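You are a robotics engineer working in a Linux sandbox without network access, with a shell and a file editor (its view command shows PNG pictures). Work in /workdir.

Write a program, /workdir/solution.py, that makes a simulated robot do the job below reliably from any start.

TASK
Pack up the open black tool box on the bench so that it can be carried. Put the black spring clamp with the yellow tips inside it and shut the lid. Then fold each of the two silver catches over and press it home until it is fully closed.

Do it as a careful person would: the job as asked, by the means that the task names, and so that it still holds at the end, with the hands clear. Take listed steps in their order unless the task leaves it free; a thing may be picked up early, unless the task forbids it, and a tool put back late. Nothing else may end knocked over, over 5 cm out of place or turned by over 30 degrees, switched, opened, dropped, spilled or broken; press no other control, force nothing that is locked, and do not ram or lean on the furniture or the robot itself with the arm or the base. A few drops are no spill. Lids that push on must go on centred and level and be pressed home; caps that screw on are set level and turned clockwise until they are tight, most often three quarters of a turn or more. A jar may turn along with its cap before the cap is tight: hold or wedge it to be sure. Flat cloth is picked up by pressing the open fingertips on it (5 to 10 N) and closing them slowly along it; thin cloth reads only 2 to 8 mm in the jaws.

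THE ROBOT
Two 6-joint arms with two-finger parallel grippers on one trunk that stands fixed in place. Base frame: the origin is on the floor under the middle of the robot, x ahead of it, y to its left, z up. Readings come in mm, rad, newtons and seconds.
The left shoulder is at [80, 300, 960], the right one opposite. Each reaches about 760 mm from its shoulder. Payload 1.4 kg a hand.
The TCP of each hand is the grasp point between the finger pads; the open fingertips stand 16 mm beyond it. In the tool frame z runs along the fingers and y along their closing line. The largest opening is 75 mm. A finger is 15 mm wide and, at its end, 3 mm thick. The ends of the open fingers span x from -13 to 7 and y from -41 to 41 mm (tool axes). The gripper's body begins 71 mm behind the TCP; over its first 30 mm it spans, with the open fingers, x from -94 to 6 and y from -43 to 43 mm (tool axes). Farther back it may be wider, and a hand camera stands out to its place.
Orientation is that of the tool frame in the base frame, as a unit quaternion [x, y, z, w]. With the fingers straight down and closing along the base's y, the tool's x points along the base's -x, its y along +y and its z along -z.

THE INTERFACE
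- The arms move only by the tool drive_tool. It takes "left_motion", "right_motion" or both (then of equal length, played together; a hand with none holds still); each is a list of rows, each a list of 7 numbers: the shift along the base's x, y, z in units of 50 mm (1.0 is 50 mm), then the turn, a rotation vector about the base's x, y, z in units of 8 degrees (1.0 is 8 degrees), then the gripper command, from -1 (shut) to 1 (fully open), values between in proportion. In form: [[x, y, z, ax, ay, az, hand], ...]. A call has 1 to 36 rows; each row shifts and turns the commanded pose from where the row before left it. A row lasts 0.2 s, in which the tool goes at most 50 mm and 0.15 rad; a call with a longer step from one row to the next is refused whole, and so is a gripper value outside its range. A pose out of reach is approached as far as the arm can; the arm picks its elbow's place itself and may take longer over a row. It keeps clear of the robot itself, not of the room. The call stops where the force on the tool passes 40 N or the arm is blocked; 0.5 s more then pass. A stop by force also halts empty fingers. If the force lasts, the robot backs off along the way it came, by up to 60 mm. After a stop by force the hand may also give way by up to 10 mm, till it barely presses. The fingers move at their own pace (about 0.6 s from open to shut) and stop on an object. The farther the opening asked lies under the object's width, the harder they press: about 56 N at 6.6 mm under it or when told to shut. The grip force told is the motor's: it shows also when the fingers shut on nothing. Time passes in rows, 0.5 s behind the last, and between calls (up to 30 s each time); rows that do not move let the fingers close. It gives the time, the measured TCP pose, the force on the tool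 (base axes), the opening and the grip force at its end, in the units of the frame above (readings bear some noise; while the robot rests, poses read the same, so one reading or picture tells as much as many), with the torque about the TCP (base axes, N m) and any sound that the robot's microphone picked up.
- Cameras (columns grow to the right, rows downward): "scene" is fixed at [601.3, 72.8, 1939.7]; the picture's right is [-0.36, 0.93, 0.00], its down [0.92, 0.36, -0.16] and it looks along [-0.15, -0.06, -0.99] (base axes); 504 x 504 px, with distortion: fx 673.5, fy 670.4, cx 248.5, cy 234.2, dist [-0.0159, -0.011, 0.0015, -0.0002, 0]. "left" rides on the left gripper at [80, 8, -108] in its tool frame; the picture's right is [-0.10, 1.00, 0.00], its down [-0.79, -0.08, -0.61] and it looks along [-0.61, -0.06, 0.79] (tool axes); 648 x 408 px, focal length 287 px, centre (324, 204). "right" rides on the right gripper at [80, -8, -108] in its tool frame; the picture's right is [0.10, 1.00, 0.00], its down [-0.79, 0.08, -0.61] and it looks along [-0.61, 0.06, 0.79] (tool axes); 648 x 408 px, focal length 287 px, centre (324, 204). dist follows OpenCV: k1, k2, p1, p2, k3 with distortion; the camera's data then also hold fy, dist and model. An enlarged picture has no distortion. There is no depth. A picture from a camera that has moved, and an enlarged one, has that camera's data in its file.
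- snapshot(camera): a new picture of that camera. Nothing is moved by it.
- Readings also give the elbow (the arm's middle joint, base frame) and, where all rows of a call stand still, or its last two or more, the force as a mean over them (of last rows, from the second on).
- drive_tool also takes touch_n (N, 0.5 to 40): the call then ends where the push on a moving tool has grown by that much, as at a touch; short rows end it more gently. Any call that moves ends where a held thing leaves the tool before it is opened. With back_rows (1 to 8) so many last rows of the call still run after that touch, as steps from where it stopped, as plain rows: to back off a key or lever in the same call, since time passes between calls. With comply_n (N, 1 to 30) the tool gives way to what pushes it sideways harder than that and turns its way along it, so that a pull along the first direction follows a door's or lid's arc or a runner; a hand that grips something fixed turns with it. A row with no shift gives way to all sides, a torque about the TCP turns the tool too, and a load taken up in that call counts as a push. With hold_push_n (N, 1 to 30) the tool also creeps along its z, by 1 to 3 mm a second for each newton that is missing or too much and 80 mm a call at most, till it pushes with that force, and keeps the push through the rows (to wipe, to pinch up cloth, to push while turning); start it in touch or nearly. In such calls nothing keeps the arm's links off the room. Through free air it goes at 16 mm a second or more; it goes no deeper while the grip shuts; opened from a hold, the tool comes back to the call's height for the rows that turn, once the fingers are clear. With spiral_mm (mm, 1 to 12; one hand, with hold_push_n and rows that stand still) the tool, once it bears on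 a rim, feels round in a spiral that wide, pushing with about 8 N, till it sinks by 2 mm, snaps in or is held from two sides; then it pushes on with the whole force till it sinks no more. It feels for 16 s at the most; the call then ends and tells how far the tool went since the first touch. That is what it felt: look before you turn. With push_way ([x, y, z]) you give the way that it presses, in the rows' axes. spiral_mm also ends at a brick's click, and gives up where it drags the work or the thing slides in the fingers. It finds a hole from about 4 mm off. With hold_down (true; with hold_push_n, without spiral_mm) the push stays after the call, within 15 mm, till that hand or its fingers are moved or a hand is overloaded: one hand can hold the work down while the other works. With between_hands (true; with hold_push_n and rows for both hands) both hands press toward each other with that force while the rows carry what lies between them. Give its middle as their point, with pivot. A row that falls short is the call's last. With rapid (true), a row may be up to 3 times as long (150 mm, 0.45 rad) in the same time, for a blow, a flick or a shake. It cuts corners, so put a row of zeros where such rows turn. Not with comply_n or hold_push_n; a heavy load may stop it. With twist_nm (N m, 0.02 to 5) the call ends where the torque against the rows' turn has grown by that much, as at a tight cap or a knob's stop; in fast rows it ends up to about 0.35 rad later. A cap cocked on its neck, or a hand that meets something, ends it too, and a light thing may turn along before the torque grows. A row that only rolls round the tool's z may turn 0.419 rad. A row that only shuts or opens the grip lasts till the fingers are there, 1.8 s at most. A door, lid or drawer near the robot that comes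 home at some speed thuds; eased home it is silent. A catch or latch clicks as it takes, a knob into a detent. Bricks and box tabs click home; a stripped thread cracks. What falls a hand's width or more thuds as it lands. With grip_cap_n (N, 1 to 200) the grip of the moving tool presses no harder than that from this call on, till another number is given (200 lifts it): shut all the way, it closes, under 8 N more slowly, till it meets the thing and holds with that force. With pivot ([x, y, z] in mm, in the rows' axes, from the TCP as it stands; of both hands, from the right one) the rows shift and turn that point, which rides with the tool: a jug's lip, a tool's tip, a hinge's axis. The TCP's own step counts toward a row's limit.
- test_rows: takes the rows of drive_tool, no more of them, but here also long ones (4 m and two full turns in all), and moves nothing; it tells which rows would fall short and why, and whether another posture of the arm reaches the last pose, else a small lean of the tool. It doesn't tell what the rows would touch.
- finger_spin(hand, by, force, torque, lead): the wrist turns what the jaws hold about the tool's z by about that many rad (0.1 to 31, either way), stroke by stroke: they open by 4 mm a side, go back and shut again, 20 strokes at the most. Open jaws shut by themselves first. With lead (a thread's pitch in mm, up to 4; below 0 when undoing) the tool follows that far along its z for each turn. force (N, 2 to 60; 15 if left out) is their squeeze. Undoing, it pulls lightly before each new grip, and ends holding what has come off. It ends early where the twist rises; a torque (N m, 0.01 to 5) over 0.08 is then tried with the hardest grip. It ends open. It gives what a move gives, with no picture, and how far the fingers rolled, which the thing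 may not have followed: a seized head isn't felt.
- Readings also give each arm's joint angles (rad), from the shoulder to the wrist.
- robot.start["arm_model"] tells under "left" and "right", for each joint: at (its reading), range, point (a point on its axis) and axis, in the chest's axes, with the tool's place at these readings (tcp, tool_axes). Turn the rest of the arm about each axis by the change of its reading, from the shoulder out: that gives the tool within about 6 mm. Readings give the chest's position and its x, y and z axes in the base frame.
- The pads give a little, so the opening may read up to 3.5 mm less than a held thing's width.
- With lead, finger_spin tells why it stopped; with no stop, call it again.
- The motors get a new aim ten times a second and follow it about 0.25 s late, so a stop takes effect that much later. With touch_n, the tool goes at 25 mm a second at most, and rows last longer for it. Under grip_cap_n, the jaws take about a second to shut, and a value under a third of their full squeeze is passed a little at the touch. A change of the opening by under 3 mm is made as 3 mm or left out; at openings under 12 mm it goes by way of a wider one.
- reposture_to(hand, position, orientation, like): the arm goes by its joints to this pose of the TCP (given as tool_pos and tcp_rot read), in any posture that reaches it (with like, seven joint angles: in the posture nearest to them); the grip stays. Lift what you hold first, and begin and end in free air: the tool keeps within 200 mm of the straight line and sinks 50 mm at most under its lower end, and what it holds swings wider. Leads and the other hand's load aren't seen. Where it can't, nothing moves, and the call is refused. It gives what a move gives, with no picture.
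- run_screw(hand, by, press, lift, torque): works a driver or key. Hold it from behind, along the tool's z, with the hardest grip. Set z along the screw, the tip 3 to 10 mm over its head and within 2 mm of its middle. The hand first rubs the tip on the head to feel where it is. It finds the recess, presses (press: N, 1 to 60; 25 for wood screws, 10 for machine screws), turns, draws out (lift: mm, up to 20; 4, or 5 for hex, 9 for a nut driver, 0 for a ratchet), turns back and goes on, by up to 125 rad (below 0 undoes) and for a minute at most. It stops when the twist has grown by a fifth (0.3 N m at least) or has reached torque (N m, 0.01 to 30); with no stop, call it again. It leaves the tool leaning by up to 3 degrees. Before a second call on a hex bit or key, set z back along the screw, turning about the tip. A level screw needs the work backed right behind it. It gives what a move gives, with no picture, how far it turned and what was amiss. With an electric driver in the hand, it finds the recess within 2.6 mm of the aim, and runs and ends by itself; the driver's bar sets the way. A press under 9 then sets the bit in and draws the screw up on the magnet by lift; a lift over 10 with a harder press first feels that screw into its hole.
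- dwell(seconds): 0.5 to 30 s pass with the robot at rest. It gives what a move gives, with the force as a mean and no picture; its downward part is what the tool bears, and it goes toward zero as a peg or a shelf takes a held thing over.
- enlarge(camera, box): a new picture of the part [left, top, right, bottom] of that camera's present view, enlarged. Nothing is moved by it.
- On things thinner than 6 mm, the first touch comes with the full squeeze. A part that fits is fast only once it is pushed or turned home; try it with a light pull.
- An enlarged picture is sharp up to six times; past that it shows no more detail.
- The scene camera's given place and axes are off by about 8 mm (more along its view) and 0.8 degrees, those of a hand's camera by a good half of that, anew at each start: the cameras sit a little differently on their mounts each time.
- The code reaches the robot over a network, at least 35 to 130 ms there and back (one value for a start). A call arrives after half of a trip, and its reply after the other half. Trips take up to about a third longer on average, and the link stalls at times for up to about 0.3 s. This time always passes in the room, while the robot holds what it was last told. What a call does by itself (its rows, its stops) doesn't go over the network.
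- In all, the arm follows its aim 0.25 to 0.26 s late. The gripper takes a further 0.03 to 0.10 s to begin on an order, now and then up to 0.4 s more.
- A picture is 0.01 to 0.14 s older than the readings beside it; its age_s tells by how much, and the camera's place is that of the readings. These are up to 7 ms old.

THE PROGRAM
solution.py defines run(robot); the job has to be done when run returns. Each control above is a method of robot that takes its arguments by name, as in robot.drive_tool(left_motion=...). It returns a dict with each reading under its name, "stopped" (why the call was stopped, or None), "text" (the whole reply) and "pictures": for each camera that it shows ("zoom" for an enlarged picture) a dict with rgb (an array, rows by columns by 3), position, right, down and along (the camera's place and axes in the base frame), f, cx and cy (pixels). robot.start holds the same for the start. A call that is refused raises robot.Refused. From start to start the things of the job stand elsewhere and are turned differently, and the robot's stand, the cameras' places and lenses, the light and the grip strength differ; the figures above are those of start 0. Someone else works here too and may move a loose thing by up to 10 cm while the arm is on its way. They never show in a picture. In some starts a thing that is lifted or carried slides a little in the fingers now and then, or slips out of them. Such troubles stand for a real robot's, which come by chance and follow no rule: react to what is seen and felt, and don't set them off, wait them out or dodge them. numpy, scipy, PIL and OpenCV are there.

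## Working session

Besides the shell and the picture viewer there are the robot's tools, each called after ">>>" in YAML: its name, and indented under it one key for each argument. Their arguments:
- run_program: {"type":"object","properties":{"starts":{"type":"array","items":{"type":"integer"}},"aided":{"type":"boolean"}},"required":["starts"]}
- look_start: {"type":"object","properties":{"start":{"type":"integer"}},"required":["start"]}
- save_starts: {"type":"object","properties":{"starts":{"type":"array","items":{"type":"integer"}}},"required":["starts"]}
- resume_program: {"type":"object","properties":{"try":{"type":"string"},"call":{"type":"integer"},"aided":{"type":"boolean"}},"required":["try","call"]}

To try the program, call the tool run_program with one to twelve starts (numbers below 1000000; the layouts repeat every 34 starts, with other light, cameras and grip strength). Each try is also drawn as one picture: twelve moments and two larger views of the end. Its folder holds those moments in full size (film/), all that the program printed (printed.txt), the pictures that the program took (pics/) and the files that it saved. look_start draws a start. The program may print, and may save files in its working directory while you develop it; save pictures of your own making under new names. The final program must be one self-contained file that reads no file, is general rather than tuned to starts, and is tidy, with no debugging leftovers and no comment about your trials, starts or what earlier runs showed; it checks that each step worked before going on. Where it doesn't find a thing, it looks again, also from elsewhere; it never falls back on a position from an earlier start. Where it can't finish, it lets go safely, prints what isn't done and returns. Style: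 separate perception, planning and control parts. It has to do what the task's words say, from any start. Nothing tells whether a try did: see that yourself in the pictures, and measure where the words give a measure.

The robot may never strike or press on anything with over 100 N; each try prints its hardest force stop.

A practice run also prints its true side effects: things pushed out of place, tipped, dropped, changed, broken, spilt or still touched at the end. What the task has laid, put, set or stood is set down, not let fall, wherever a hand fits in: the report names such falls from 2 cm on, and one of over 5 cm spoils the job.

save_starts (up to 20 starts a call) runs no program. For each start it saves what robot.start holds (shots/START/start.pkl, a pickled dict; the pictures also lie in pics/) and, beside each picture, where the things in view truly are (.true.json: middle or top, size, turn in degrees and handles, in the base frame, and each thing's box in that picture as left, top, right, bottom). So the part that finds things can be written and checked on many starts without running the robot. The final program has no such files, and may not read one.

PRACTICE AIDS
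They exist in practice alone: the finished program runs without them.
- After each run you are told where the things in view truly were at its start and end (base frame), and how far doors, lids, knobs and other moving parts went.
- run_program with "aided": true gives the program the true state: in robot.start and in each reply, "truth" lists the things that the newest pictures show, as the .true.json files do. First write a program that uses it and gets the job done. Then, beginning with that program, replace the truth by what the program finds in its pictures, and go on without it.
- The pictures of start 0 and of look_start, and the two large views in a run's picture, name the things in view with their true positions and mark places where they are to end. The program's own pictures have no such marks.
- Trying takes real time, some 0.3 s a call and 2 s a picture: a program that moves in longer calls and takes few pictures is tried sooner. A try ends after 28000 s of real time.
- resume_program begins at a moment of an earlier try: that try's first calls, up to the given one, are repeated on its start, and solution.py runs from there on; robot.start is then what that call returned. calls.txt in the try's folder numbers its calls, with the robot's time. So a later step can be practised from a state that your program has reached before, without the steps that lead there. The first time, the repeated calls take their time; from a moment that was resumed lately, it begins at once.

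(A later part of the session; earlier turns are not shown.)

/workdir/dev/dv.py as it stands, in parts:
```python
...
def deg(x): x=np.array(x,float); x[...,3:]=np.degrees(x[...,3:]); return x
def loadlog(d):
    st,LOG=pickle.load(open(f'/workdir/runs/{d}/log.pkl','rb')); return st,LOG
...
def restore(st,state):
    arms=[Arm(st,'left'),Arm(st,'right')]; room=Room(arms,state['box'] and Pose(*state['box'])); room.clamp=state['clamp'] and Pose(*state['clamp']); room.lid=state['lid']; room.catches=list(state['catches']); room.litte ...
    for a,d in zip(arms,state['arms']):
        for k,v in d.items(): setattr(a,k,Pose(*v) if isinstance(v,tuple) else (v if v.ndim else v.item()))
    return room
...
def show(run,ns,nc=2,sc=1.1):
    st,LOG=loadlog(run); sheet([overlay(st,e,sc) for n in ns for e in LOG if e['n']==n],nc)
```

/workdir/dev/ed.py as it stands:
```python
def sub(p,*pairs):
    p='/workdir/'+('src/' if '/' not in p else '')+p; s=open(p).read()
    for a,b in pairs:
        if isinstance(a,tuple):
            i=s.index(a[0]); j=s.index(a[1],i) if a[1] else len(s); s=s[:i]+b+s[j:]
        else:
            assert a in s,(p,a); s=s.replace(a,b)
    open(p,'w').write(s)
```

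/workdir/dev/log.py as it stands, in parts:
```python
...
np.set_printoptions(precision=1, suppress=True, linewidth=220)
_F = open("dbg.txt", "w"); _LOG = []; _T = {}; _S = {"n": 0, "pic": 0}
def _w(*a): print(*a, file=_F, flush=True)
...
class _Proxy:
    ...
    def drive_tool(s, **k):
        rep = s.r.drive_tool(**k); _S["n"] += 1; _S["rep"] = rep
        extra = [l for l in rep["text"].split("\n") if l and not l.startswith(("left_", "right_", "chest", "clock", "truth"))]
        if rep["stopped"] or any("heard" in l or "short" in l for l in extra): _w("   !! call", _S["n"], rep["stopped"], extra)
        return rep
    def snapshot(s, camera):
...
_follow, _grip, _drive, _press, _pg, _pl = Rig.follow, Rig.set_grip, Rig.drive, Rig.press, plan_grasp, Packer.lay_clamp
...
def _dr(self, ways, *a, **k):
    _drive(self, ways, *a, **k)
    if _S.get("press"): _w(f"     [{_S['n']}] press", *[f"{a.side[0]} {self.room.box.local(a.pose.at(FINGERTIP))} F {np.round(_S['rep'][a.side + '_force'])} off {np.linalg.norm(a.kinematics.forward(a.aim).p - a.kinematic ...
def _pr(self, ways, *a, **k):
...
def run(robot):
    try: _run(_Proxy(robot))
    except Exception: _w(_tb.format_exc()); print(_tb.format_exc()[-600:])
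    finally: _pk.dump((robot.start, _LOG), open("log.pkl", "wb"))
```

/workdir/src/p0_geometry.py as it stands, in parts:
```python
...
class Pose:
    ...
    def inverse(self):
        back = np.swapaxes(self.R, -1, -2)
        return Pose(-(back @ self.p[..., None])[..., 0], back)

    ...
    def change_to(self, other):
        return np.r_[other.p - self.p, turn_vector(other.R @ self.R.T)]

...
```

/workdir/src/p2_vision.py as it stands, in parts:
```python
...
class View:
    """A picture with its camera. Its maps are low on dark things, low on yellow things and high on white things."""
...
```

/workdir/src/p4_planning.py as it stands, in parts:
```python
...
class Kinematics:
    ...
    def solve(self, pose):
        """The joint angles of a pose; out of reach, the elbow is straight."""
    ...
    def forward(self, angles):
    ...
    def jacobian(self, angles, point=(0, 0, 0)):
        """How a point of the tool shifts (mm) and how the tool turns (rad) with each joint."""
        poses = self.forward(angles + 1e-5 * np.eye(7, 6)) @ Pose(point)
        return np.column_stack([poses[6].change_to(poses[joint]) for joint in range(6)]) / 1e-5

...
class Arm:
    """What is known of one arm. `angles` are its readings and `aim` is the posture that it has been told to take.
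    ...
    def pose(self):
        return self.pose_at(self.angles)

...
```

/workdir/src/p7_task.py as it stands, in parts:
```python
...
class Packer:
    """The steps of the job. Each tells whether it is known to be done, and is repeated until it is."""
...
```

```bash
cd /workdir/dev; head -c 1200 ../runs/013_start14/calls.txt; echo; cat > /tmp/a.py <<'E'
from dv import *
st,LOG=loadlog('013_start14')
np.set_printoptions(precision=1,suppress=True,linewidth=220)
for e in LOG:
    if e['side']=='left' and e['n']<40:
        room=restore(st,e['before']); a=room.arms[0]
        J=a.kinematics.jacobian(a.angles)
        print(e['n'],e['name'][:11].ljust(11),'q',np.degrees(a.angles).round(),'aim-q',np.degrees(a.aim-a.angles),'sag',np.degrees(a.sag),'F',a.force.round(),'we',np.degrees(a.wrist_error[3:]),'sh',a.shift.round())
print(np.degrees(a.kinematics.low),np.degrees(a.kinematics.high))
E
python /tmp/a.py 2>&1 || (cp /tmp/a.py ./a.py; python a.py)
```

```text
1 0.2 s snapshot
2 3.3 s drive_tool
3 5.6 s drive_tool
4 10.8 s drive_tool
5 10.8 s snapshot
6 11.2 s snapshot
7 11.4 s snapshot
8 16.8 s drive_tool
9 21.3 s drive_tool
10 21.4 s snapshot
11 25.6 s drive_tool
12 26.6 s drive_tool
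13 26.6 s snapshot
14 30.6 s drive_tool
15 31.8 s drive_tool
16 31.9 s snapshot
17 34.1 s drive_tool
18 38.8 s drive_tool
19 38.8 s snapshot
20 39.1 s snapshot
21 39.3 s snapshot
22 44.4 s drive_tool
23 48.3 s drive_tool
24 48.4 s snapshot
25 51.2 s drive_tool
26 51.3 s snapshot
27 53.0 s drive_tool
28 55.0 s drive_tool
29 56.3 s drive_tool
30 57.3 s drive_tool
31 58.6 s drive_tool
32 61.6 s drive_tool
33 61.6 s snapshot
34 64.8 s drive_tool
35 68.2 s drive_tool
36 68.2 s snapshot
37 71.2 s drive_tool
38 73.2 s drive_tool
39 74.8 s drive_tool
40 76.1 s drive_tool
41 77.9 s drive_tool
42 79.2 s drive_tool
43 81.2 s drive_tool
44 85.5 s drive_tool
45 85.5 s snapshot
46 85.8 s snapshot
47 86.0 s snapshot
48 91.6 s drive_tool
49 95.8 s drive_tool
50 95.8 s snapshot
51 99.0 s drive_tool
52 99.0 s snapshot
53 103.3 s drive_tool
54 104.4 s drive_tool
55 104.5 s snapshot
56 107.2 s drive_tool
57 107.2 s snapshot
58 111.8 s drive_tool
59 113.2 s drive_tool
60 113.3
Traceback (most recent call last):
  File "/tmp/a.py", line 1, in <module>
    from dv import *
ModuleNotFoundError: No module named 'dv'
3 sight_box   q [  13.   17.   55.   81.   43. -102.] aim-q [ 0.3 -0.5 -0.1 -0.1  0.7 -0.9] sag [ 0.1 -0.1  0.3  0.2  0.3 -0.5] F [-4. -2. -4.] we [0. 0. 0.] sh [0. 0. 0.]
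5 sight_clamp q [-14.  49.  23.  85.   4.  11.] aim-q [-0.2  0.5 -0.1 -0.1 -0.4  0.3] sag [-0.   0.1  0.3 -0.4  0.  -0. ] F [-7.  2. -4.] we [4.7 1.  0.8] sh [ -2.  -6. -17.]
6 sight_clamp q [-14.  45.  34.  74.   6.  14.] aim-q [-0.1 -2.4  2.2 -1.8  0.4  0.3] sag [ 0.1 -2.   1.8 -1.5 -0.  -0.1] F [13. -3.  4.] we [4.7 1.  0.8] sh [ -2.  -6. -12.]
7 sight_clamp q [-16.  47.  26.  85.   1.  23.] aim-q [-0.1  1.  -0.9  0.6 -0.2  0.3] sag [ 0.   0.6 -0.5  0.2  0.2 -0.1] F [-12.   4.  -5.] we [4.7 1.  0.8] sh [-2. -6. -7.]
9 sight_box   q [  5.  21.  36.  91.  29. -85.] aim-q [ 0.1 -0.8  1.2 -0.2  0.3 -0.3] sag [-0.1 -0.4  0.8 -0.6 -0.1  0.1] F [5. 0. 5.] we [4.7 1.  0.8] sh [ -2.  -6. -10.]
11 sight_clamp q [-14.  47.  25.  82.   3.  13.] aim-q [-0.2  0.8 -0.1  0.1 -0.3  0.1] sag [-0.   0.4  0.3  0.5  0.1 -0.2] F [-3.  2. -0.] we [5.6 1.3 0.3] sh [ -2.  -2. -20.]
12 sight_clamp q [-15.  55.  22.  81.   4.  13.] aim-q [-0.2  0.9 -0.2 -0.  -0.2  0.2] sag [-0.1  0.5  0.2  0.3  0.1 -0.2] F [-9.  2. -2.] we [5.6 1.3 0.3] sh [ -6.   4. -15.]
13 held_pose   q [-15.  57.  19.  84.   3.  13.] aim-q [ 0.1 -2.1  1.2 -1.2  0.2 -0.1] sag [-0.1 -1.7  0.8 -0.9  0.1  0.2] F [ 4. -1. -2.] we [5.6 1.3 0.3] sh [-12.   5. -10.]
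14 held_pose   q [-36.  40.  21.  75. -10.  21.] aim-q [-0.1 -1.5  1.3 -1.9  0.1  0.2] sag [ 0.  -1.1  1.7 -2.2 -0.3 -0.2] F [ 7. -4.  4.] we [5.6 1.3 0.3] sh [-12.   5. -10.]
16 sight_box   q [  2.  20.  37.  88.  28. -82.] aim-q [ 0.3 -0.4 -0.3  0.5  0.5 -0.7] sag [ 0.1 -0.  -0.7  0.1  0.1 -0.4] F [ 2. -1.  1.] we [5.6 1.3 0.3] sh [-12.   5. -10.]
18 sight_clamp q [-10.  48.  23.  86.  13.  12.] aim-q [-0.1  0.3  0.2 -0.2 -0.4  0.5] sag [ 0.  -0.1  0.6  0.1  0.   0.1] F [-10.   2.  -4.] we [5.4 1.3 0.4] sh [ -2.  -1. -20.]
19 sight_clamp q [-11.  57.  19.  87.  13.  14.] aim-q [-0.2  1.1 -0.7  1.6 -0.2 -0. ] sag [ 0.   0.7 -1.1  1.9  0.  -0.4] F [ 7. -1.  3.] we [5.4 1.3 0.4] sh [ -4.   5. -16.]
20 sight_clamp q [-14.  53.  18.  87.   6.  16.] aim-q [-0.1 -1.2  0.9  1.2 -0.3  0.2] sag [ 0.1 -0.8  0.5  1.5  0.1 -0.2] F [-6.  2. -4.] we [5.4 1.3 0.4] sh [ -4.   5. -10.]
21 sight_clamp q [-14.  50.  35.  75.   7.  16.] aim-q [-0.1 -1.8  1.8 -0.7 -0.1  0.3] sag [ 0.1 -0.8  1.4 -0.4  0.1 -0. ] F [13. -3.  2.] we [5.4 1.3 0.4] sh [ -3.   6. -11.]
22 sight_clamp q [-15.  48.  25.  82.   4.  11.] aim-q [-0.1  0.3  0.5 -0.3 -0.3 -0.5] sag [ 0.1 -0.8  0.9 -0.7  0.1 -0.1] F [-14.   4.  -5.] we [5.4 1.3 0.4] sh [-3.  6. -5.]
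24 sight_box   q [  3.  17.  41.  87.  28. -82.] aim-q [ 0.2 -0.3  0.4 -0.1  0.3 -0.6] sag [ 0.1  0.1  0.  -0.7 -0.1 -0.2] F [7. 0. 5.] we [5.4 1.3 0.4] sh [-3.  6. -8.]
26 sight_clamp q [-10.  54.  15.  87.  13.  13.] aim-q [-0.1 -1.   0.7  4.7 -0.3  0.2] sag [ 0.1 -1.5  1.1  2.9  0.1 -0.1] F [-3.  1. -5.] we [4.8 1.2 0.3] sh [ -1.  -0. -15.]
27 sight_clamp q [-13.  48.  23.  87.   7.  16.] aim-q [-0.1 -1.3  1.  -1.3 -0.4  0.1] sag [ 0.  -0.9  0.6 -1.   0.  -0.3] F [13. -2.  4.] we [4.8 1.2 0.3] sh [ -1.  -0. -21.]
28 sight_clamp q [-13.  50.  18.  88.   4.  43.] aim-q [ 0.3  0.6 -0.   7.7 -0.1  0.5] sag [0.1 0.2 0.4 2.9 0.3 0.1] F [-15.   3.  -8.] we [4.8 1.2 0.3] sh [ -1.  -0. -15.]
30 sight_box   q [  3.  20.  37.  94.  29. -83.] aim-q [ 0.5 -0.6  0.7 -0.6  0.5 -0.5] sag [ 0.3 -0.2  0.3 -0.9  0.1 -0.1] F [8. 1. 7.] we [4.8 1.2 0.3] sh [ -1.  -0. -13.]
32 sight_clamp q [-10.  48.  24.  85.  12.  13.] aim-q [-0.   0.3 -0.1  0.  -0.1  0.4] sag [ 0.1 -0.1  0.3  0.4  0.3  0. ] F [-6.  1. -2.] we [5.3 1.5 0.3] sh [ -3.  -0. -19.]
33 sight_clamp q [-12.  55.  24.  84.  12.  14.] aim-q [-0.1  0.1  0.7 -0.7 -0.   0.3] sag [ 0.1 -0.3  0.3 -0.3  0.3 -0. ] F [2. 0. 1.] we [5.3 1.5 0.3] sh [ -8.   6. -13.]
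34 held_pose   q [-11.  57.  20.  86.  13.  14.] aim-q [ 0.2 -2.2  0.8 -1.   0.4 -0.5] sag [ 0.1 -1.8  0.4 -1.4  0.3 -0.1] F [ 0. -1. -3.] we [5.3 1.5 0.3] sh [-14.   6.  -7.]
35 held_pose   q [-38.  41.  22.  76. -16.  38.] aim-q [-0.1 -1.5  0.4 -1.6 -0.5  0.4] sag [ 0.1 -1.1 -0.  -1.3 -0.1  0. ] F [ 2. -1.  0.] we [5.3 1.5 0.3] sh [-14.   6.  -7.]
38 sight_box   q [  2.  21.  37.  88.  27. -81.] aim-q [ 0.3 -0.5 -0.4  0.3  0.5 -0.8] sag [ 0.1 -0.1 -0.8  0.   0.1 -0.4] F [6. 1. 5.] we [5.3 1.5 0.3] sh [-14.   6.  -7.]
[-173.   -88.   -11.7  -74.2  -88.  -118. ] [148.  118.  161.3 101.8  88.  118. ]
```

```bash
cd /workdir/dev; cat > a.py <<'E'
from dv import *
import sys
np.set_printoptions(precision=1,suppress=True,linewidth=220)
for run in sys.argv[1:]:
  st,LOG=loadlog(run); print(run)
  for e in LOG:
    if e['side']:
        room=restore(st,e['before']); a=room.arms[e['side']=='right']; a0=Arm(st,e['side'])
        hand=View(e['pic']).pose@a0.mount.inverse(); q=a.kinematics.solve(hand)
        d=deg(a.kinematics.forward(a.angles).change_to(hand))
        if np.abs(d).max()>.7: print(e['n'],e['side'],e['name'][:11].ljust(11),'q',np.degrees(q).round(),'moved since',d,'aim-q',np.degrees(a.aim-q),e['pic'].get('age_s'))
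E
python a.py 013_start14 013_start7 013_start21 013_start1 012_start0
```

```text
013_start14
3 left sight_box   q [  12.   17.   54.   81.   43. -102.] moved since [ 0.6 -1.3  0.8 -0.1 -0.  -0.1] aim-q [ 0.4 -0.7  0.3 -0.2  0.7 -1. ] 0.029
6 left sight_clamp q [-14.  45.  34.  74.   6.  14.] moved since [ 0.9 -0.   0.6 -0.  -0.2 -0.1] aim-q [-0.1 -2.4  2.3 -1.6  0.4  0.4] 0.026
9 left sight_box   q [  4.  21.  36.  91.  29. -85.] moved since [ 0.5 -1.2 -1.3 -0.   0.2 -0.1] aim-q [ 0.3 -0.9  1.2 -0.2  0.4 -0.3] 0.037
16 left sight_box   q [  2.  21.  36.  88.  28. -82.] moved since [ 1.  -0.5  0.5  0.   0.  -0.1] aim-q [ 0.4 -0.9  0.6  0.   0.5 -0.7] 0.051
19 left sight_clamp q [-11.  57.  19.  87.  13.  14.] moved since [-0.2  0.1 -0.9  0.1  0.1 -0.1] aim-q [-0.2  1.1 -0.9  1.6 -0.2  0.1] 0.021
22 left sight_clamp q [-15.  48.  25.  81.   4.  11.] moved since [ 0.5 -0.4 -0.7  0.  -0.2  0. ] aim-q [-0.1  0.5  0.   0.1 -0.2 -0.5] 0.037
24 left sight_box   q [  2.  18.  40.  88.  28. -82.] moved since [ 1.1 -0.7  2.5 -0.  -0.3 -0. ] aim-q [ 0.3 -0.7  1.4 -0.4  0.4 -0.6] 0.04
26 left sight_clamp q [-10.  53.  17.  86.  13.  13.] moved since [-0.9  0.2 -1.8  0.1  0.2 -0. ] aim-q [-0.1 -0.4 -0.9  5.4 -0.3  0.3] 0.032
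27 left sight_clamp q [-13.  48.  23.  87.   7.  16.] moved since [ 0.3 -0.3 -1.2  0.   0.1 -0. ] aim-q [-0.1 -1.6  1.1 -1.3 -0.4  0.1] 0.026
28 left sight_clamp q [-13.  50.  18.  88.   4.  43.] moved since [ 1.2 -0.3 -0.1 -0.1 -0.2 -0. ] aim-q [ 0.3  0.5  0.   7.9 -0.1  0.5] 0.031
38 left sight_box   q [  2.  21.  37.  88.  27. -82.] moved since [ 0.7 -0.8  0.9 -0.  -0.  -0.3] aim-q [ 0.4 -0.9  0.5 -0.2  0.3 -0.6] 0.043
41 left sight_box   q [  3.  21.  33.  92.  28. -83.] moved since [ 1.  -0.6  0.2 -0.1  0.  -0.1] aim-q [ 0.5 -0.8 -0.   0.3  0.5 -0.7] 0.038
43 right sight_box   q [  8. -13.  66.  90. -15. -22.] moved since [-0.7  0.1  0.5  0.   0.1  0.1] aim-q [ 0.2 -0.3  0.1 -0.8 -0.  -0.7] 0.043
45 left sight_box   q [  12.   14.   57.   76.   42. -103.] moved since [ 0.8 -0.9  0.2 -0.   0.  -0.1] aim-q [ 0.2 -0.3 -0.1 -0.2  0.3 -0.5] 0.048
47 left sight_box   q [30. 26. 75. 94. 78. 91.] moved since [-0.4 -1.7  0.7  0.1  0.  -0.1] aim-q [  0.2  -6.8   5.7 -11.1   2.3  11.1] 0.02
49 left sight_box   q [  9.  -5.  70.  80.  36. -86.] moved since [ 0.6 -0.7  0.2  0.  -0.  -0. ] aim-q [-1.9  3.7 -9.9  8.7 -2.9 -0.5] 0.025
51 left sight_box   q [27. 13. 73. 95. 69. 92.] moved since [-0.6 -1.5  0.3  0.   0.1 -0.1] aim-q [-0.2 -3.8  2.2 -6.2  2.9  6.9] 0.019
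53 left sight_box   q [ 33.  21.  83. 102.  79.  77.] moved since [-0.4 -1.7  0.8  0.   0.1 -0.1] aim-q [-0.  -4.9  2.8 -8.1  3.5 10.1] 0.047
55 left sight_box   q [ 33.  21.  85. 100.  79.  80.] moved since [-0.5 -1.6  0.7  0.   0.1 -0.1] aim-q [-1.  -5.4  5.  -6.2  2.9 19.5] 0.048
56 left sight_box   q [  8.  29. 128. -48.  75.  55.] moved since [ 0.6 -1.2  0.   0.1 -0.2 -0. ] aim-q [-0.7  2.  -1.4  2.6  1.1 11.5] 0.041
58 left sight_box   q [  11.  -20.   93.   66.   39. -117.] moved since [ 0.9 -0.7  0.8 -0.   0.1 -0.1] aim-q [-2.8  0.7 -4.   1.1 -4.3 15.1] 0.031
59 left sight_box   q [  10.  -20.   93.   65.   38. -117.] moved since [ 0.7 -0.9  0.9 -0.1 -0.  -0.1] aim-q [ -5.2  89.1 -51.9 -66.5  32.5 186.8] 0.036
61 left sight_box   q [   2.  -14.   88.   83.   30. -117.] moved since [ 0.6 -1.2  0.4 -0.1  0.  -0.1] aim-q [  9.5  17.  -29.8  -0.5   4.2  33.9] 0.046
62 left sight_box   q [   1.  -15.   89.   83.   30. -117.] moved since [ 0.8 -1.   0.5  0.   0.  -0. ] aim-q [ 10.5  85.1 -49.4 -80.3  47.1 183.5] 0.046
64 left sight_box   q [-99. -53. 105. 102. -52. -88.] moved since [ 0.2 -0.9 -0.  -0.2  0.3 -0.2] aim-q [113.4  40.9 -22.4 -32.3  91.1 -17. ] 0.046
013_start7
7 left sight_clamp q [-0. 49. 33. 75. 20. 89.] moved since [ 0.3 -0.8  0.3 -0.1  0.1 -0. ] aim-q [ 0.4  0.   0.6 -0.2  0.5  0.2] 0.046
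8 left sight_clamp q [-0. 53. 37. 68. 20. 89.] moved since [ 0.7 -0.5  0.4 -0.1  0.1 -0. ] aim-q [-0.1  0.5  0.8 -0.6 -0.4  0.4] 0.029
26 left sight_box   q [ 41.  15.  94. 102.  78.  79.] moved since [ 0.7 -0.5  0.8 -0.1 -0.  -0. ] aim-q [ -1.2 -11.1   7.9 -25.6   2.   29.3] 0.044
28 left sight_box   q [ 66.  24.  95.  92.  87. 113.] moved since [ 1.1 -0.3  0.8 -0.1 -0.2  0. ] aim-q [-29.2 -23.3   3.8  -3.  -12.7 -12.7] 0.035
30 left sight_box   q [ 67.  24.  95.  91.  87. 117.] moved since [ 0.8 -0.1  0.4 -0.1 -0.1  0. ] aim-q [-28.8 -21.7   8.6  -6.5 -12.4 -20.4] 0.024
31 left sight_box   q [ 68.  26.  93.  92.  87. 111.] moved since [ 1.  -0.2  0.7 -0.1 -0.2  0.1] aim-q [ -57.5   -0.2   32.8 -113.8  -13.5  -61.3] 0.038
35 left sight_box   q [ 42.  63.   8. 103.  -2.  97.] moved since [ 1.1 -0.9  0.3 -0.2  0.   0.1] aim-q [-22.3 -69.   78.3 -18.2  62.7 -26.2] 0.031
37 left sight_box   q [ 42.  65.   5. 104.  -3.  98.] moved since [ 0.8 -0.6 -0.1 -0.2  0.   0.1] aim-q [ -5.2 -64.  102.  -23.2  84.3   2.5] 0.03
013_start21
5 left sight_clamp q [ -9.  53.  24.  75.   2. -98.] moved since [ 0.6  0.9  0.1 -0.   0.  -0. ] aim-q [-0.5  1.1 -0.7  0.  -0.4 -0.2] 0.035
6 left sight_clamp q [ -9.  61.  21.  73.   2. -97.] moved since [ 0.4  1.  -0.1 -0.   0.2 -0.1] aim-q [-0.3 -0.2  2.1 -1.8 -0.2  0.3] 0.04
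20 left sight_box   q [  14.    9.   65.   82.   43. -107.] moved since [ 0.4  1.6 -0.8  0.1  0.1  0. ] aim-q [ 0.4  0.4 -0.5  0.6 -0.3 -0.4] 0.043
013_start1
23 right sight_box   q [ 14. -54.  98.  87. -10. -33.] moved since [-0.1 -1.3 -0.4 -0.1  0.2 -0.4] aim-q [ 2.1 -0.3  0.2 -0.6  1.7 -0.9] 0.028
28 left sight_box   q [  0.  29. 116.  -4.  78.  43.] moved since [ 0.5 -0.2  0.8  0.1  0.   0.1] aim-q [0.2 0.8 0.1 0.  0.6 0.1] 0.049
30 left sight_box   q [ 27.  -1. 108.  71.  79. 105.] moved since [ 1.   0.7  0.3 -0.   0.1 -0. ] aim-q [ 0.4  0.1 -0.4  1.8  0.4 -1.8] 0.036
012_start0
3 left sight_box   q [  22.   -7.   80.   76.   42. -109.] moved since [-1.   0.2  0.1  0.   0.1 -0. ] aim-q [-0.1 -0.4  0.4 -0.9  0.2  0.2] 0.074
5 left sight_clamp q [-11.  53.  21.  98. -12. -97.] moved since [-1.   0.   0.4  0.   0.2 -0. ] aim-q [-0.   1.5 -1.8  0.8  0.1 -0.1] 0.075
6 left sight_clamp q [-10.  50.  40.  82. -13. -97.] moved since [-0.7  0.   0.3 -0.1  0.1 -0. ] aim-q [ 0.2  0.6  0.1 -0.4  0.1 -0. ] 0.081
7 left held_pose   q [ -9.  50.  42.  81. -13. -96.] moved since [-1.2 -0.1  0.1  0.   0.2 -0. ] aim-q [-0.3 -0.8 -1.7  0.6 -0.7  0.4] 0.08
8 left held_pose   q [-38.  42.  26.  89. -15. -98.] moved since [-1.1  0.   0.1  0.1  0.1  0. ] aim-q [-0.1  0.5 -0.4 -0.6 -0.7 -0.2] 0.09
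11 left sight_box   q [  19.   -7.   82.   74.   41. -107.] moved since [-0.8 -0.3  0.6  0.   0.2 -0.1] aim-q [ 0.2 -0.7  1.  -1.   0.5  0. ] 0.092
14 right sight_box   q [ 32. -18.  71.  87.   1. -41.] moved since [-0.4 -0.2 -1.  -0.1  0.   0. ] aim-q [ 0.   0.1 -0.4  0.1  0.2 -0.1] 0.085
15 right sight_box   q [ 51. -41. 124.   9.  51. -12.] moved since [ 0.7  0.  -1.8 -0.1 -0.  -0.2] aim-q [ 0.2 -0.6  0.5 -0.5  0.1  0.4] 0.078
19 right sight_box   q [ 60. -33.  99.  65.  39.  84.] moved since [ 1.1 -0.9  0.9  0.2 -0.2  0.1] aim-q [-0.1 -0.2 -0.3 -0.2 -0.2 -0.1] 0.089
21 left sight_box   q [  20.  -10.   83.   76.   42. -107.] moved since [-1.3 -0.   0.1 -0.1  0.2 -0.1] aim-q [ 0.  -0.3  0.5  0.1  0.3 -0.3] 0.093
22 left sight_box   q [  10.   22.  141.  -50.   70. -103.] moved since [-1.1  0.2  0.4  0.1  0.2 -0.1] aim-q [-0.4  1.2 -0.3 -1.   0.1  0.3] 0.099
24 left sight_box   q [  20.  -10.   84.   76.   42. -108.] moved since [-0.9 -0.2  0.4 -0.   0.2 -0.1] aim-q [-0.3 -0.4 -0.5 -0.  -1.   0.3] 0.074
27 left sight_box   q [  20.  -12.   84.   76.   41. -107.] moved since [-0.8 -0.4  0.5 -0.   0.2 -0.1] aim-q [-0.2 -0.3  0.4 -0.2 -0.9  0.6] 0.098
29 right sight_box   q [ -5. -15.  77.  86. -40. -42.] moved since [-0.2  0.3 -0.7 -0.1 -0.  -0.1] aim-q [ 0.1 -0.3 -0.2  0.1  0.6 -0.8] 0.085
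```

```bash
cd /workdir/dev; python -c "
from dv import *
show('013_start14',[18,19,21,26,27,28],2,1.1)"; grep -n "!!" ../runs/013_start14/dbg.txt | cut -c1-420 | head -8
```

```text
205:   !! call 140 stopped in row 5 (left hand): the arm was blocked (hand on something outside); the commanded pose is now the measured one ["left joints allow a turn about the tool's z of: [3.491, -0.698]", 'stops so far: 1', 'stopped in row 5 (left hand): the arm was blocked (hand on something outside); the commanded pose is now the measured one']
220:   !! call 150 None ["left joints allow a turn about the tool's z of: [3.316, -0.698]", 'heard: click', 'stops so far: 1']
236:   !! call 164 stopped in row 4 (left hand): the arm was blocked (hand on something outside); the commanded pose is now the measured one ["left joints allow a turn about the tool's z of: [3.316, -0.698]", 'stops so far: 2', 'stopped in row 4 (left hand): the arm was blocked (hand on something outside); the commanded pose is now the measured one']
264:   !! call 186 stopped in row 4 (left hand): the arm was blocked (hand on something outside); the commanded pose is now the measured one ["left joints allow a turn about the tool's z of: [4.014, -0.175]", 'stops so far: 3', 'stopped in row 4 (left hand): the arm was blocked (hand on something outside); the commanded pose is now the measured one']
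302:   !! call 214 None ['left hand out of reach, approached as far as the arm can: row 2 (row 2: joint 4 at its end (1 is at the shoulder); short by 7.0 mm and 0.087 rad)', "left joints allow a turn about the tool's z of: [1.222, -0.524]", 'stops so far: 3']
340:   !! call 249 None ["left joints allow a turn about the tool's z of: [3.142, -0.873]", "right joints allow a turn about the tool's z of: [1.571, -2.618]", 'heard: click', 'stops so far: 3']
351:   !! call 257 None ['left hand out of reach, approached as far as the arm can: row 5 (row 5: joint 6 at its end (1 is at the shoulder); short by 4.0 mm and 0.035 rad)', "left joints allow a turn about the tool's z of: [0.0, -4.363]", 'stops so far: 3']
354:   !! call 259 None ['left hand out of reach, approached as far as the arm can: row 36 (row 36: joint 6 at its end (1 is at the shoulder); short by 3.0 mm and 0.017 rad)', "left joints allow a turn about the tool's z of: [0.0, -4.189]", 'stops so far: 3']
```

View /workdir/pics/m.png

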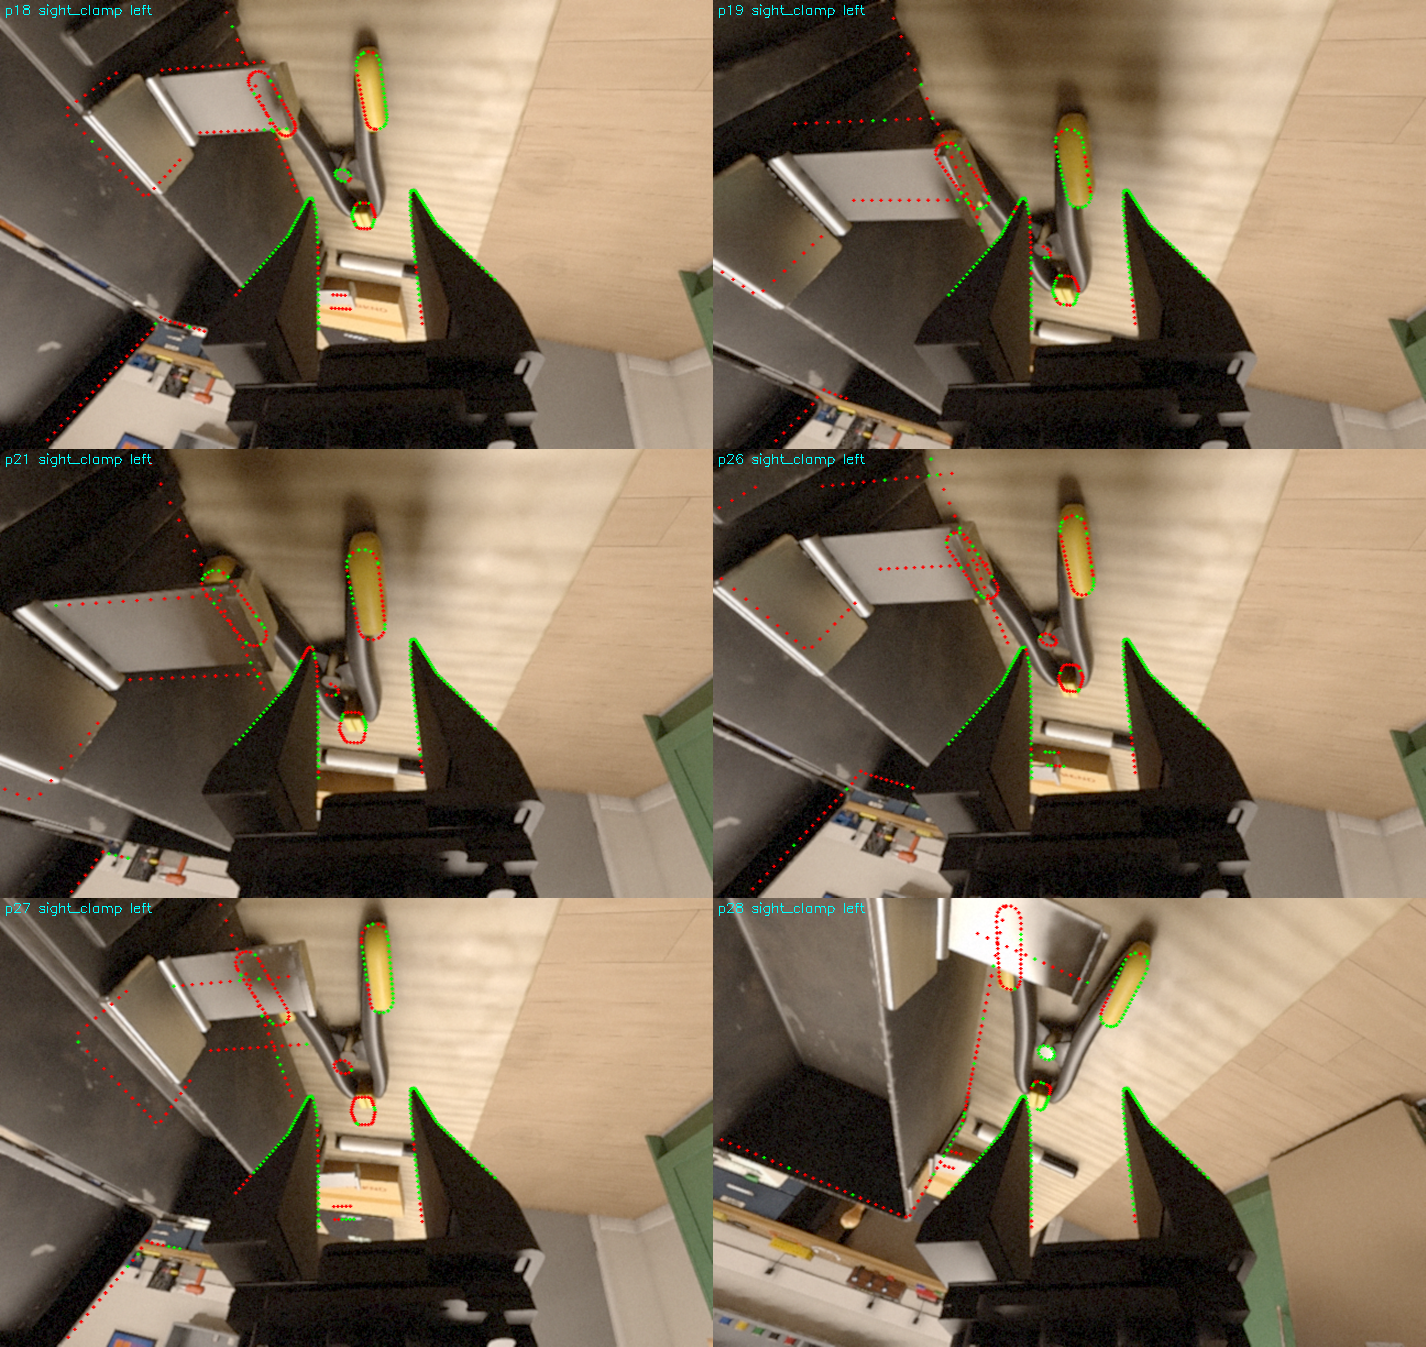

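```bash
cd /workdir/dev; python - <<'E'
from ed import sub
sub('dev/log.py',
('''        if rep["stopped"] or any("heard" in l or "short" in l for l in extra): _w("   !! call", _S["n"], rep["stopped"], extra)
''','''        extra = [l for l in extra if "joints allow" not in l and "stops so far" not in l]
        if extra: _w("   !! call", _S["n"], extra)
        _CALLS.append(dict(n=_S["n"], rows=k, rep={a: b for a, b in rep.items() if a not in ("pictures", "truth")}))
'''),
('_LOG = [];','_LOG = []; _CALLS = [];'),
('''    _drive(self, ways, *a, **k)
''','''    try: _drive(self, ways, *a, **k)
    finally: _CALLS[-1]["aims"] = {a.side: a.aim.copy() for a in self.room.arms}; _CALLS[-1]["press"] = _S.get("press")
'''),
('''open("log.pkl", "wb"))''','''open("log.pkl", "wb")); _pk.dump(_CALLS, open("calls.pkl", "wb"))'''))
E
cat > stop_clamp.py <<'E'
def _quit(self): raise SystemError("dev stop")
Packer.shut_lid = _quit
E
cd ..; cat build.sh; cat dev/log.py dev/stop_clamp.py > /tmp/x.py; ./build.sh /tmp/x.py
```

```text
#!/bin/bash
# usage: build.sh [extra dev files appended]
cd /workdir; cat src/p*.py "$@" > solution.py; python3 -c "import ast;ast.parse(open('solution.py').read())"
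```

>>> run_program:
  starts: [14]
  aided: true

```text
start 14: the program ran to its end; ended at 91 s after 48 calls; force stops 1, the hardest at 40 N; side effects: none; picture: runs/014_start14/film.png
truly, at the start (base frame, mm): spring clamp middle [590.0, 146.0, 872.0], turned 11.0 degrees; tool box middle [620.0, -35.0, 921.0], turned 180.0 degrees; tool box lid middle [620.0, -209.0, 1079.0], turned to 105.0 degrees (shut 0.0, open 105.0); tool box left catch middle [732.0, 105.0, 939.0], turned to 100.0 degrees (shut 0.0, open 100.0); tool box right catch middle [508.0, 105.0, 939.0], turned to 100.0 degrees (shut 0.0, open 100.0); low e tuning peg middle [533.0, -415.0, 939.0], turned to -180.0 degrees (shut -180.0, open 180.0); microfibre cloth middle [465.0, -507.0, 863.0], its own corners [[537.0, -587.0, 863.0], [544.0, -440.0, 866.0], [397.0, -430.0, 866.0], [390.0, -577.0, 864.0]], 100% lying open; b tuning peg middle [647.0, -365.0, 939.0], turned to -90.0 degrees (shut -180.0, open 180.0); top e tuning peg middle [647.0, -415.0, 939.0], turned to 0.0 degrees (shut -180.0, open 180.0); cork neck rest middle [590.0, -580.0, 893.0], turned 90.0 degrees; label printer plug middle [750.0, -180.0, 872.0], turned 90.0 degrees; marker pen middle [780.0, 150.0, 869.0], turned 90.0 degrees
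truly, at the end (base frame, mm): spring clamp middle [565.0, -35.0, 876.0], turned -65.0 degrees; tool box middle [620.0, -35.0, 921.0], turned 180.0 degrees; tool box lid middle [620.0, -209.0, 1079.0], turned to 105.0 degrees (shut 0.0, open 105.0); tool box left catch middle [732.0, 105.0, 939.0], turned to 100.0 degrees (shut 0.0, open 100.0); tool box right catch middle [508.0, 105.0, 939.0], turned to 100.0 degrees (shut 0.0, open 100.0); a tuning peg middle [533.0, -365.0, 939.0], turned to -0.0 degrees (shut -180.0, open 180.0); d tuning peg middle [533.0, -315.0, 939.0], turned to 90.0 degrees (shut -180.0, open 180.0); low e tuning peg middle [533.0, -415.0, 939.0], turned to -180.0 degrees (shut -180.0, open 180.0); microfibre cloth middle [465.0, -507.0, 863.0], its own corners [[537.0, -587.0, 863.0], [544.0, -440.0, 866.0], [397.0, -430.0, 866.0], [390.0, -577.0, 864.0]], 100% lying open; b tuning peg middle [647.0, -365.0, 939.0], turned to -90.0 degrees (shut -180.0, open 180.0); g tuning peg middle [647.0, -315.0, 939.0], turned to 0.0 degrees (shut -180.0, open 180.0); top e tuning peg middle [647.0, -415.0, 939.0], turned to 0.0 degrees (shut -180.0, open 180.0); plectrum middle [429.0, -639.0, 861.0], turned -130.0 degrees; cork neck rest middle [590.0, -580.0, 893.0], turned 90.0 degrees; plectrum middle [461.0, -678.0, 861.0], turned 160.0 degrees; marker pen middle [780.0, 150.0, 869.0], turned 90.0 degrees
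truly, parts that move: tool box lid turns from 0 (shut) to 105 (open) degrees: 105 at the start, 105 to 105 on the way, 105 at the end; tool box left catch turns from 0 (shut) to 100 (open) degrees: 100 at the start, 100 to 100 on the way, 100 at the end; tool box right catch turns from 0 (shut) to 100 (open) degrees: 100 at the start, 100 to 100 on the way, 100 at the end; low e tuning peg turns from -180 (shut) to 180 (open) degrees: -180 at the start, -180 to -180 on the way, -180 at the end; b tuning peg turns from -180 (shut) to 180 (open) degrees: -90 at the start, -90 to -90 on the way, -90 at the end; top e tuning peg turns from -180 (shut) to 180 (open) degrees: 0 at the start, 0 to 0 on the way, 0 at the end; a tuning peg turns from -180 (shut) to 180 (open) degrees: -0 at the start, -0 to -0 on the way, -0 at the end; d tuning peg turns from -180 (shut) to 180 (open) degrees: 90 at the start, 90 to 90 on the way, 90 at the end
Traceback (most recent call last):
  File "solution.py", line 1553, in run
    try: _run(_Proxy(robot))
         ~~~~^^^^^^^^^^^^^^^
  File "solution.py", line 1468, in run
    trouble = packer.persist(step, rounds)
  File "solution.py", line 1242, in persist
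    if step():
       ~~~~^^
  File "solution.py", line 1556, in _quit
    def _quit(self): raise SystemError("dev stop")
                     ^^^^^^^^^^^^^^^^^^^^^^^^^^^^^
SystemError: dev stop
```

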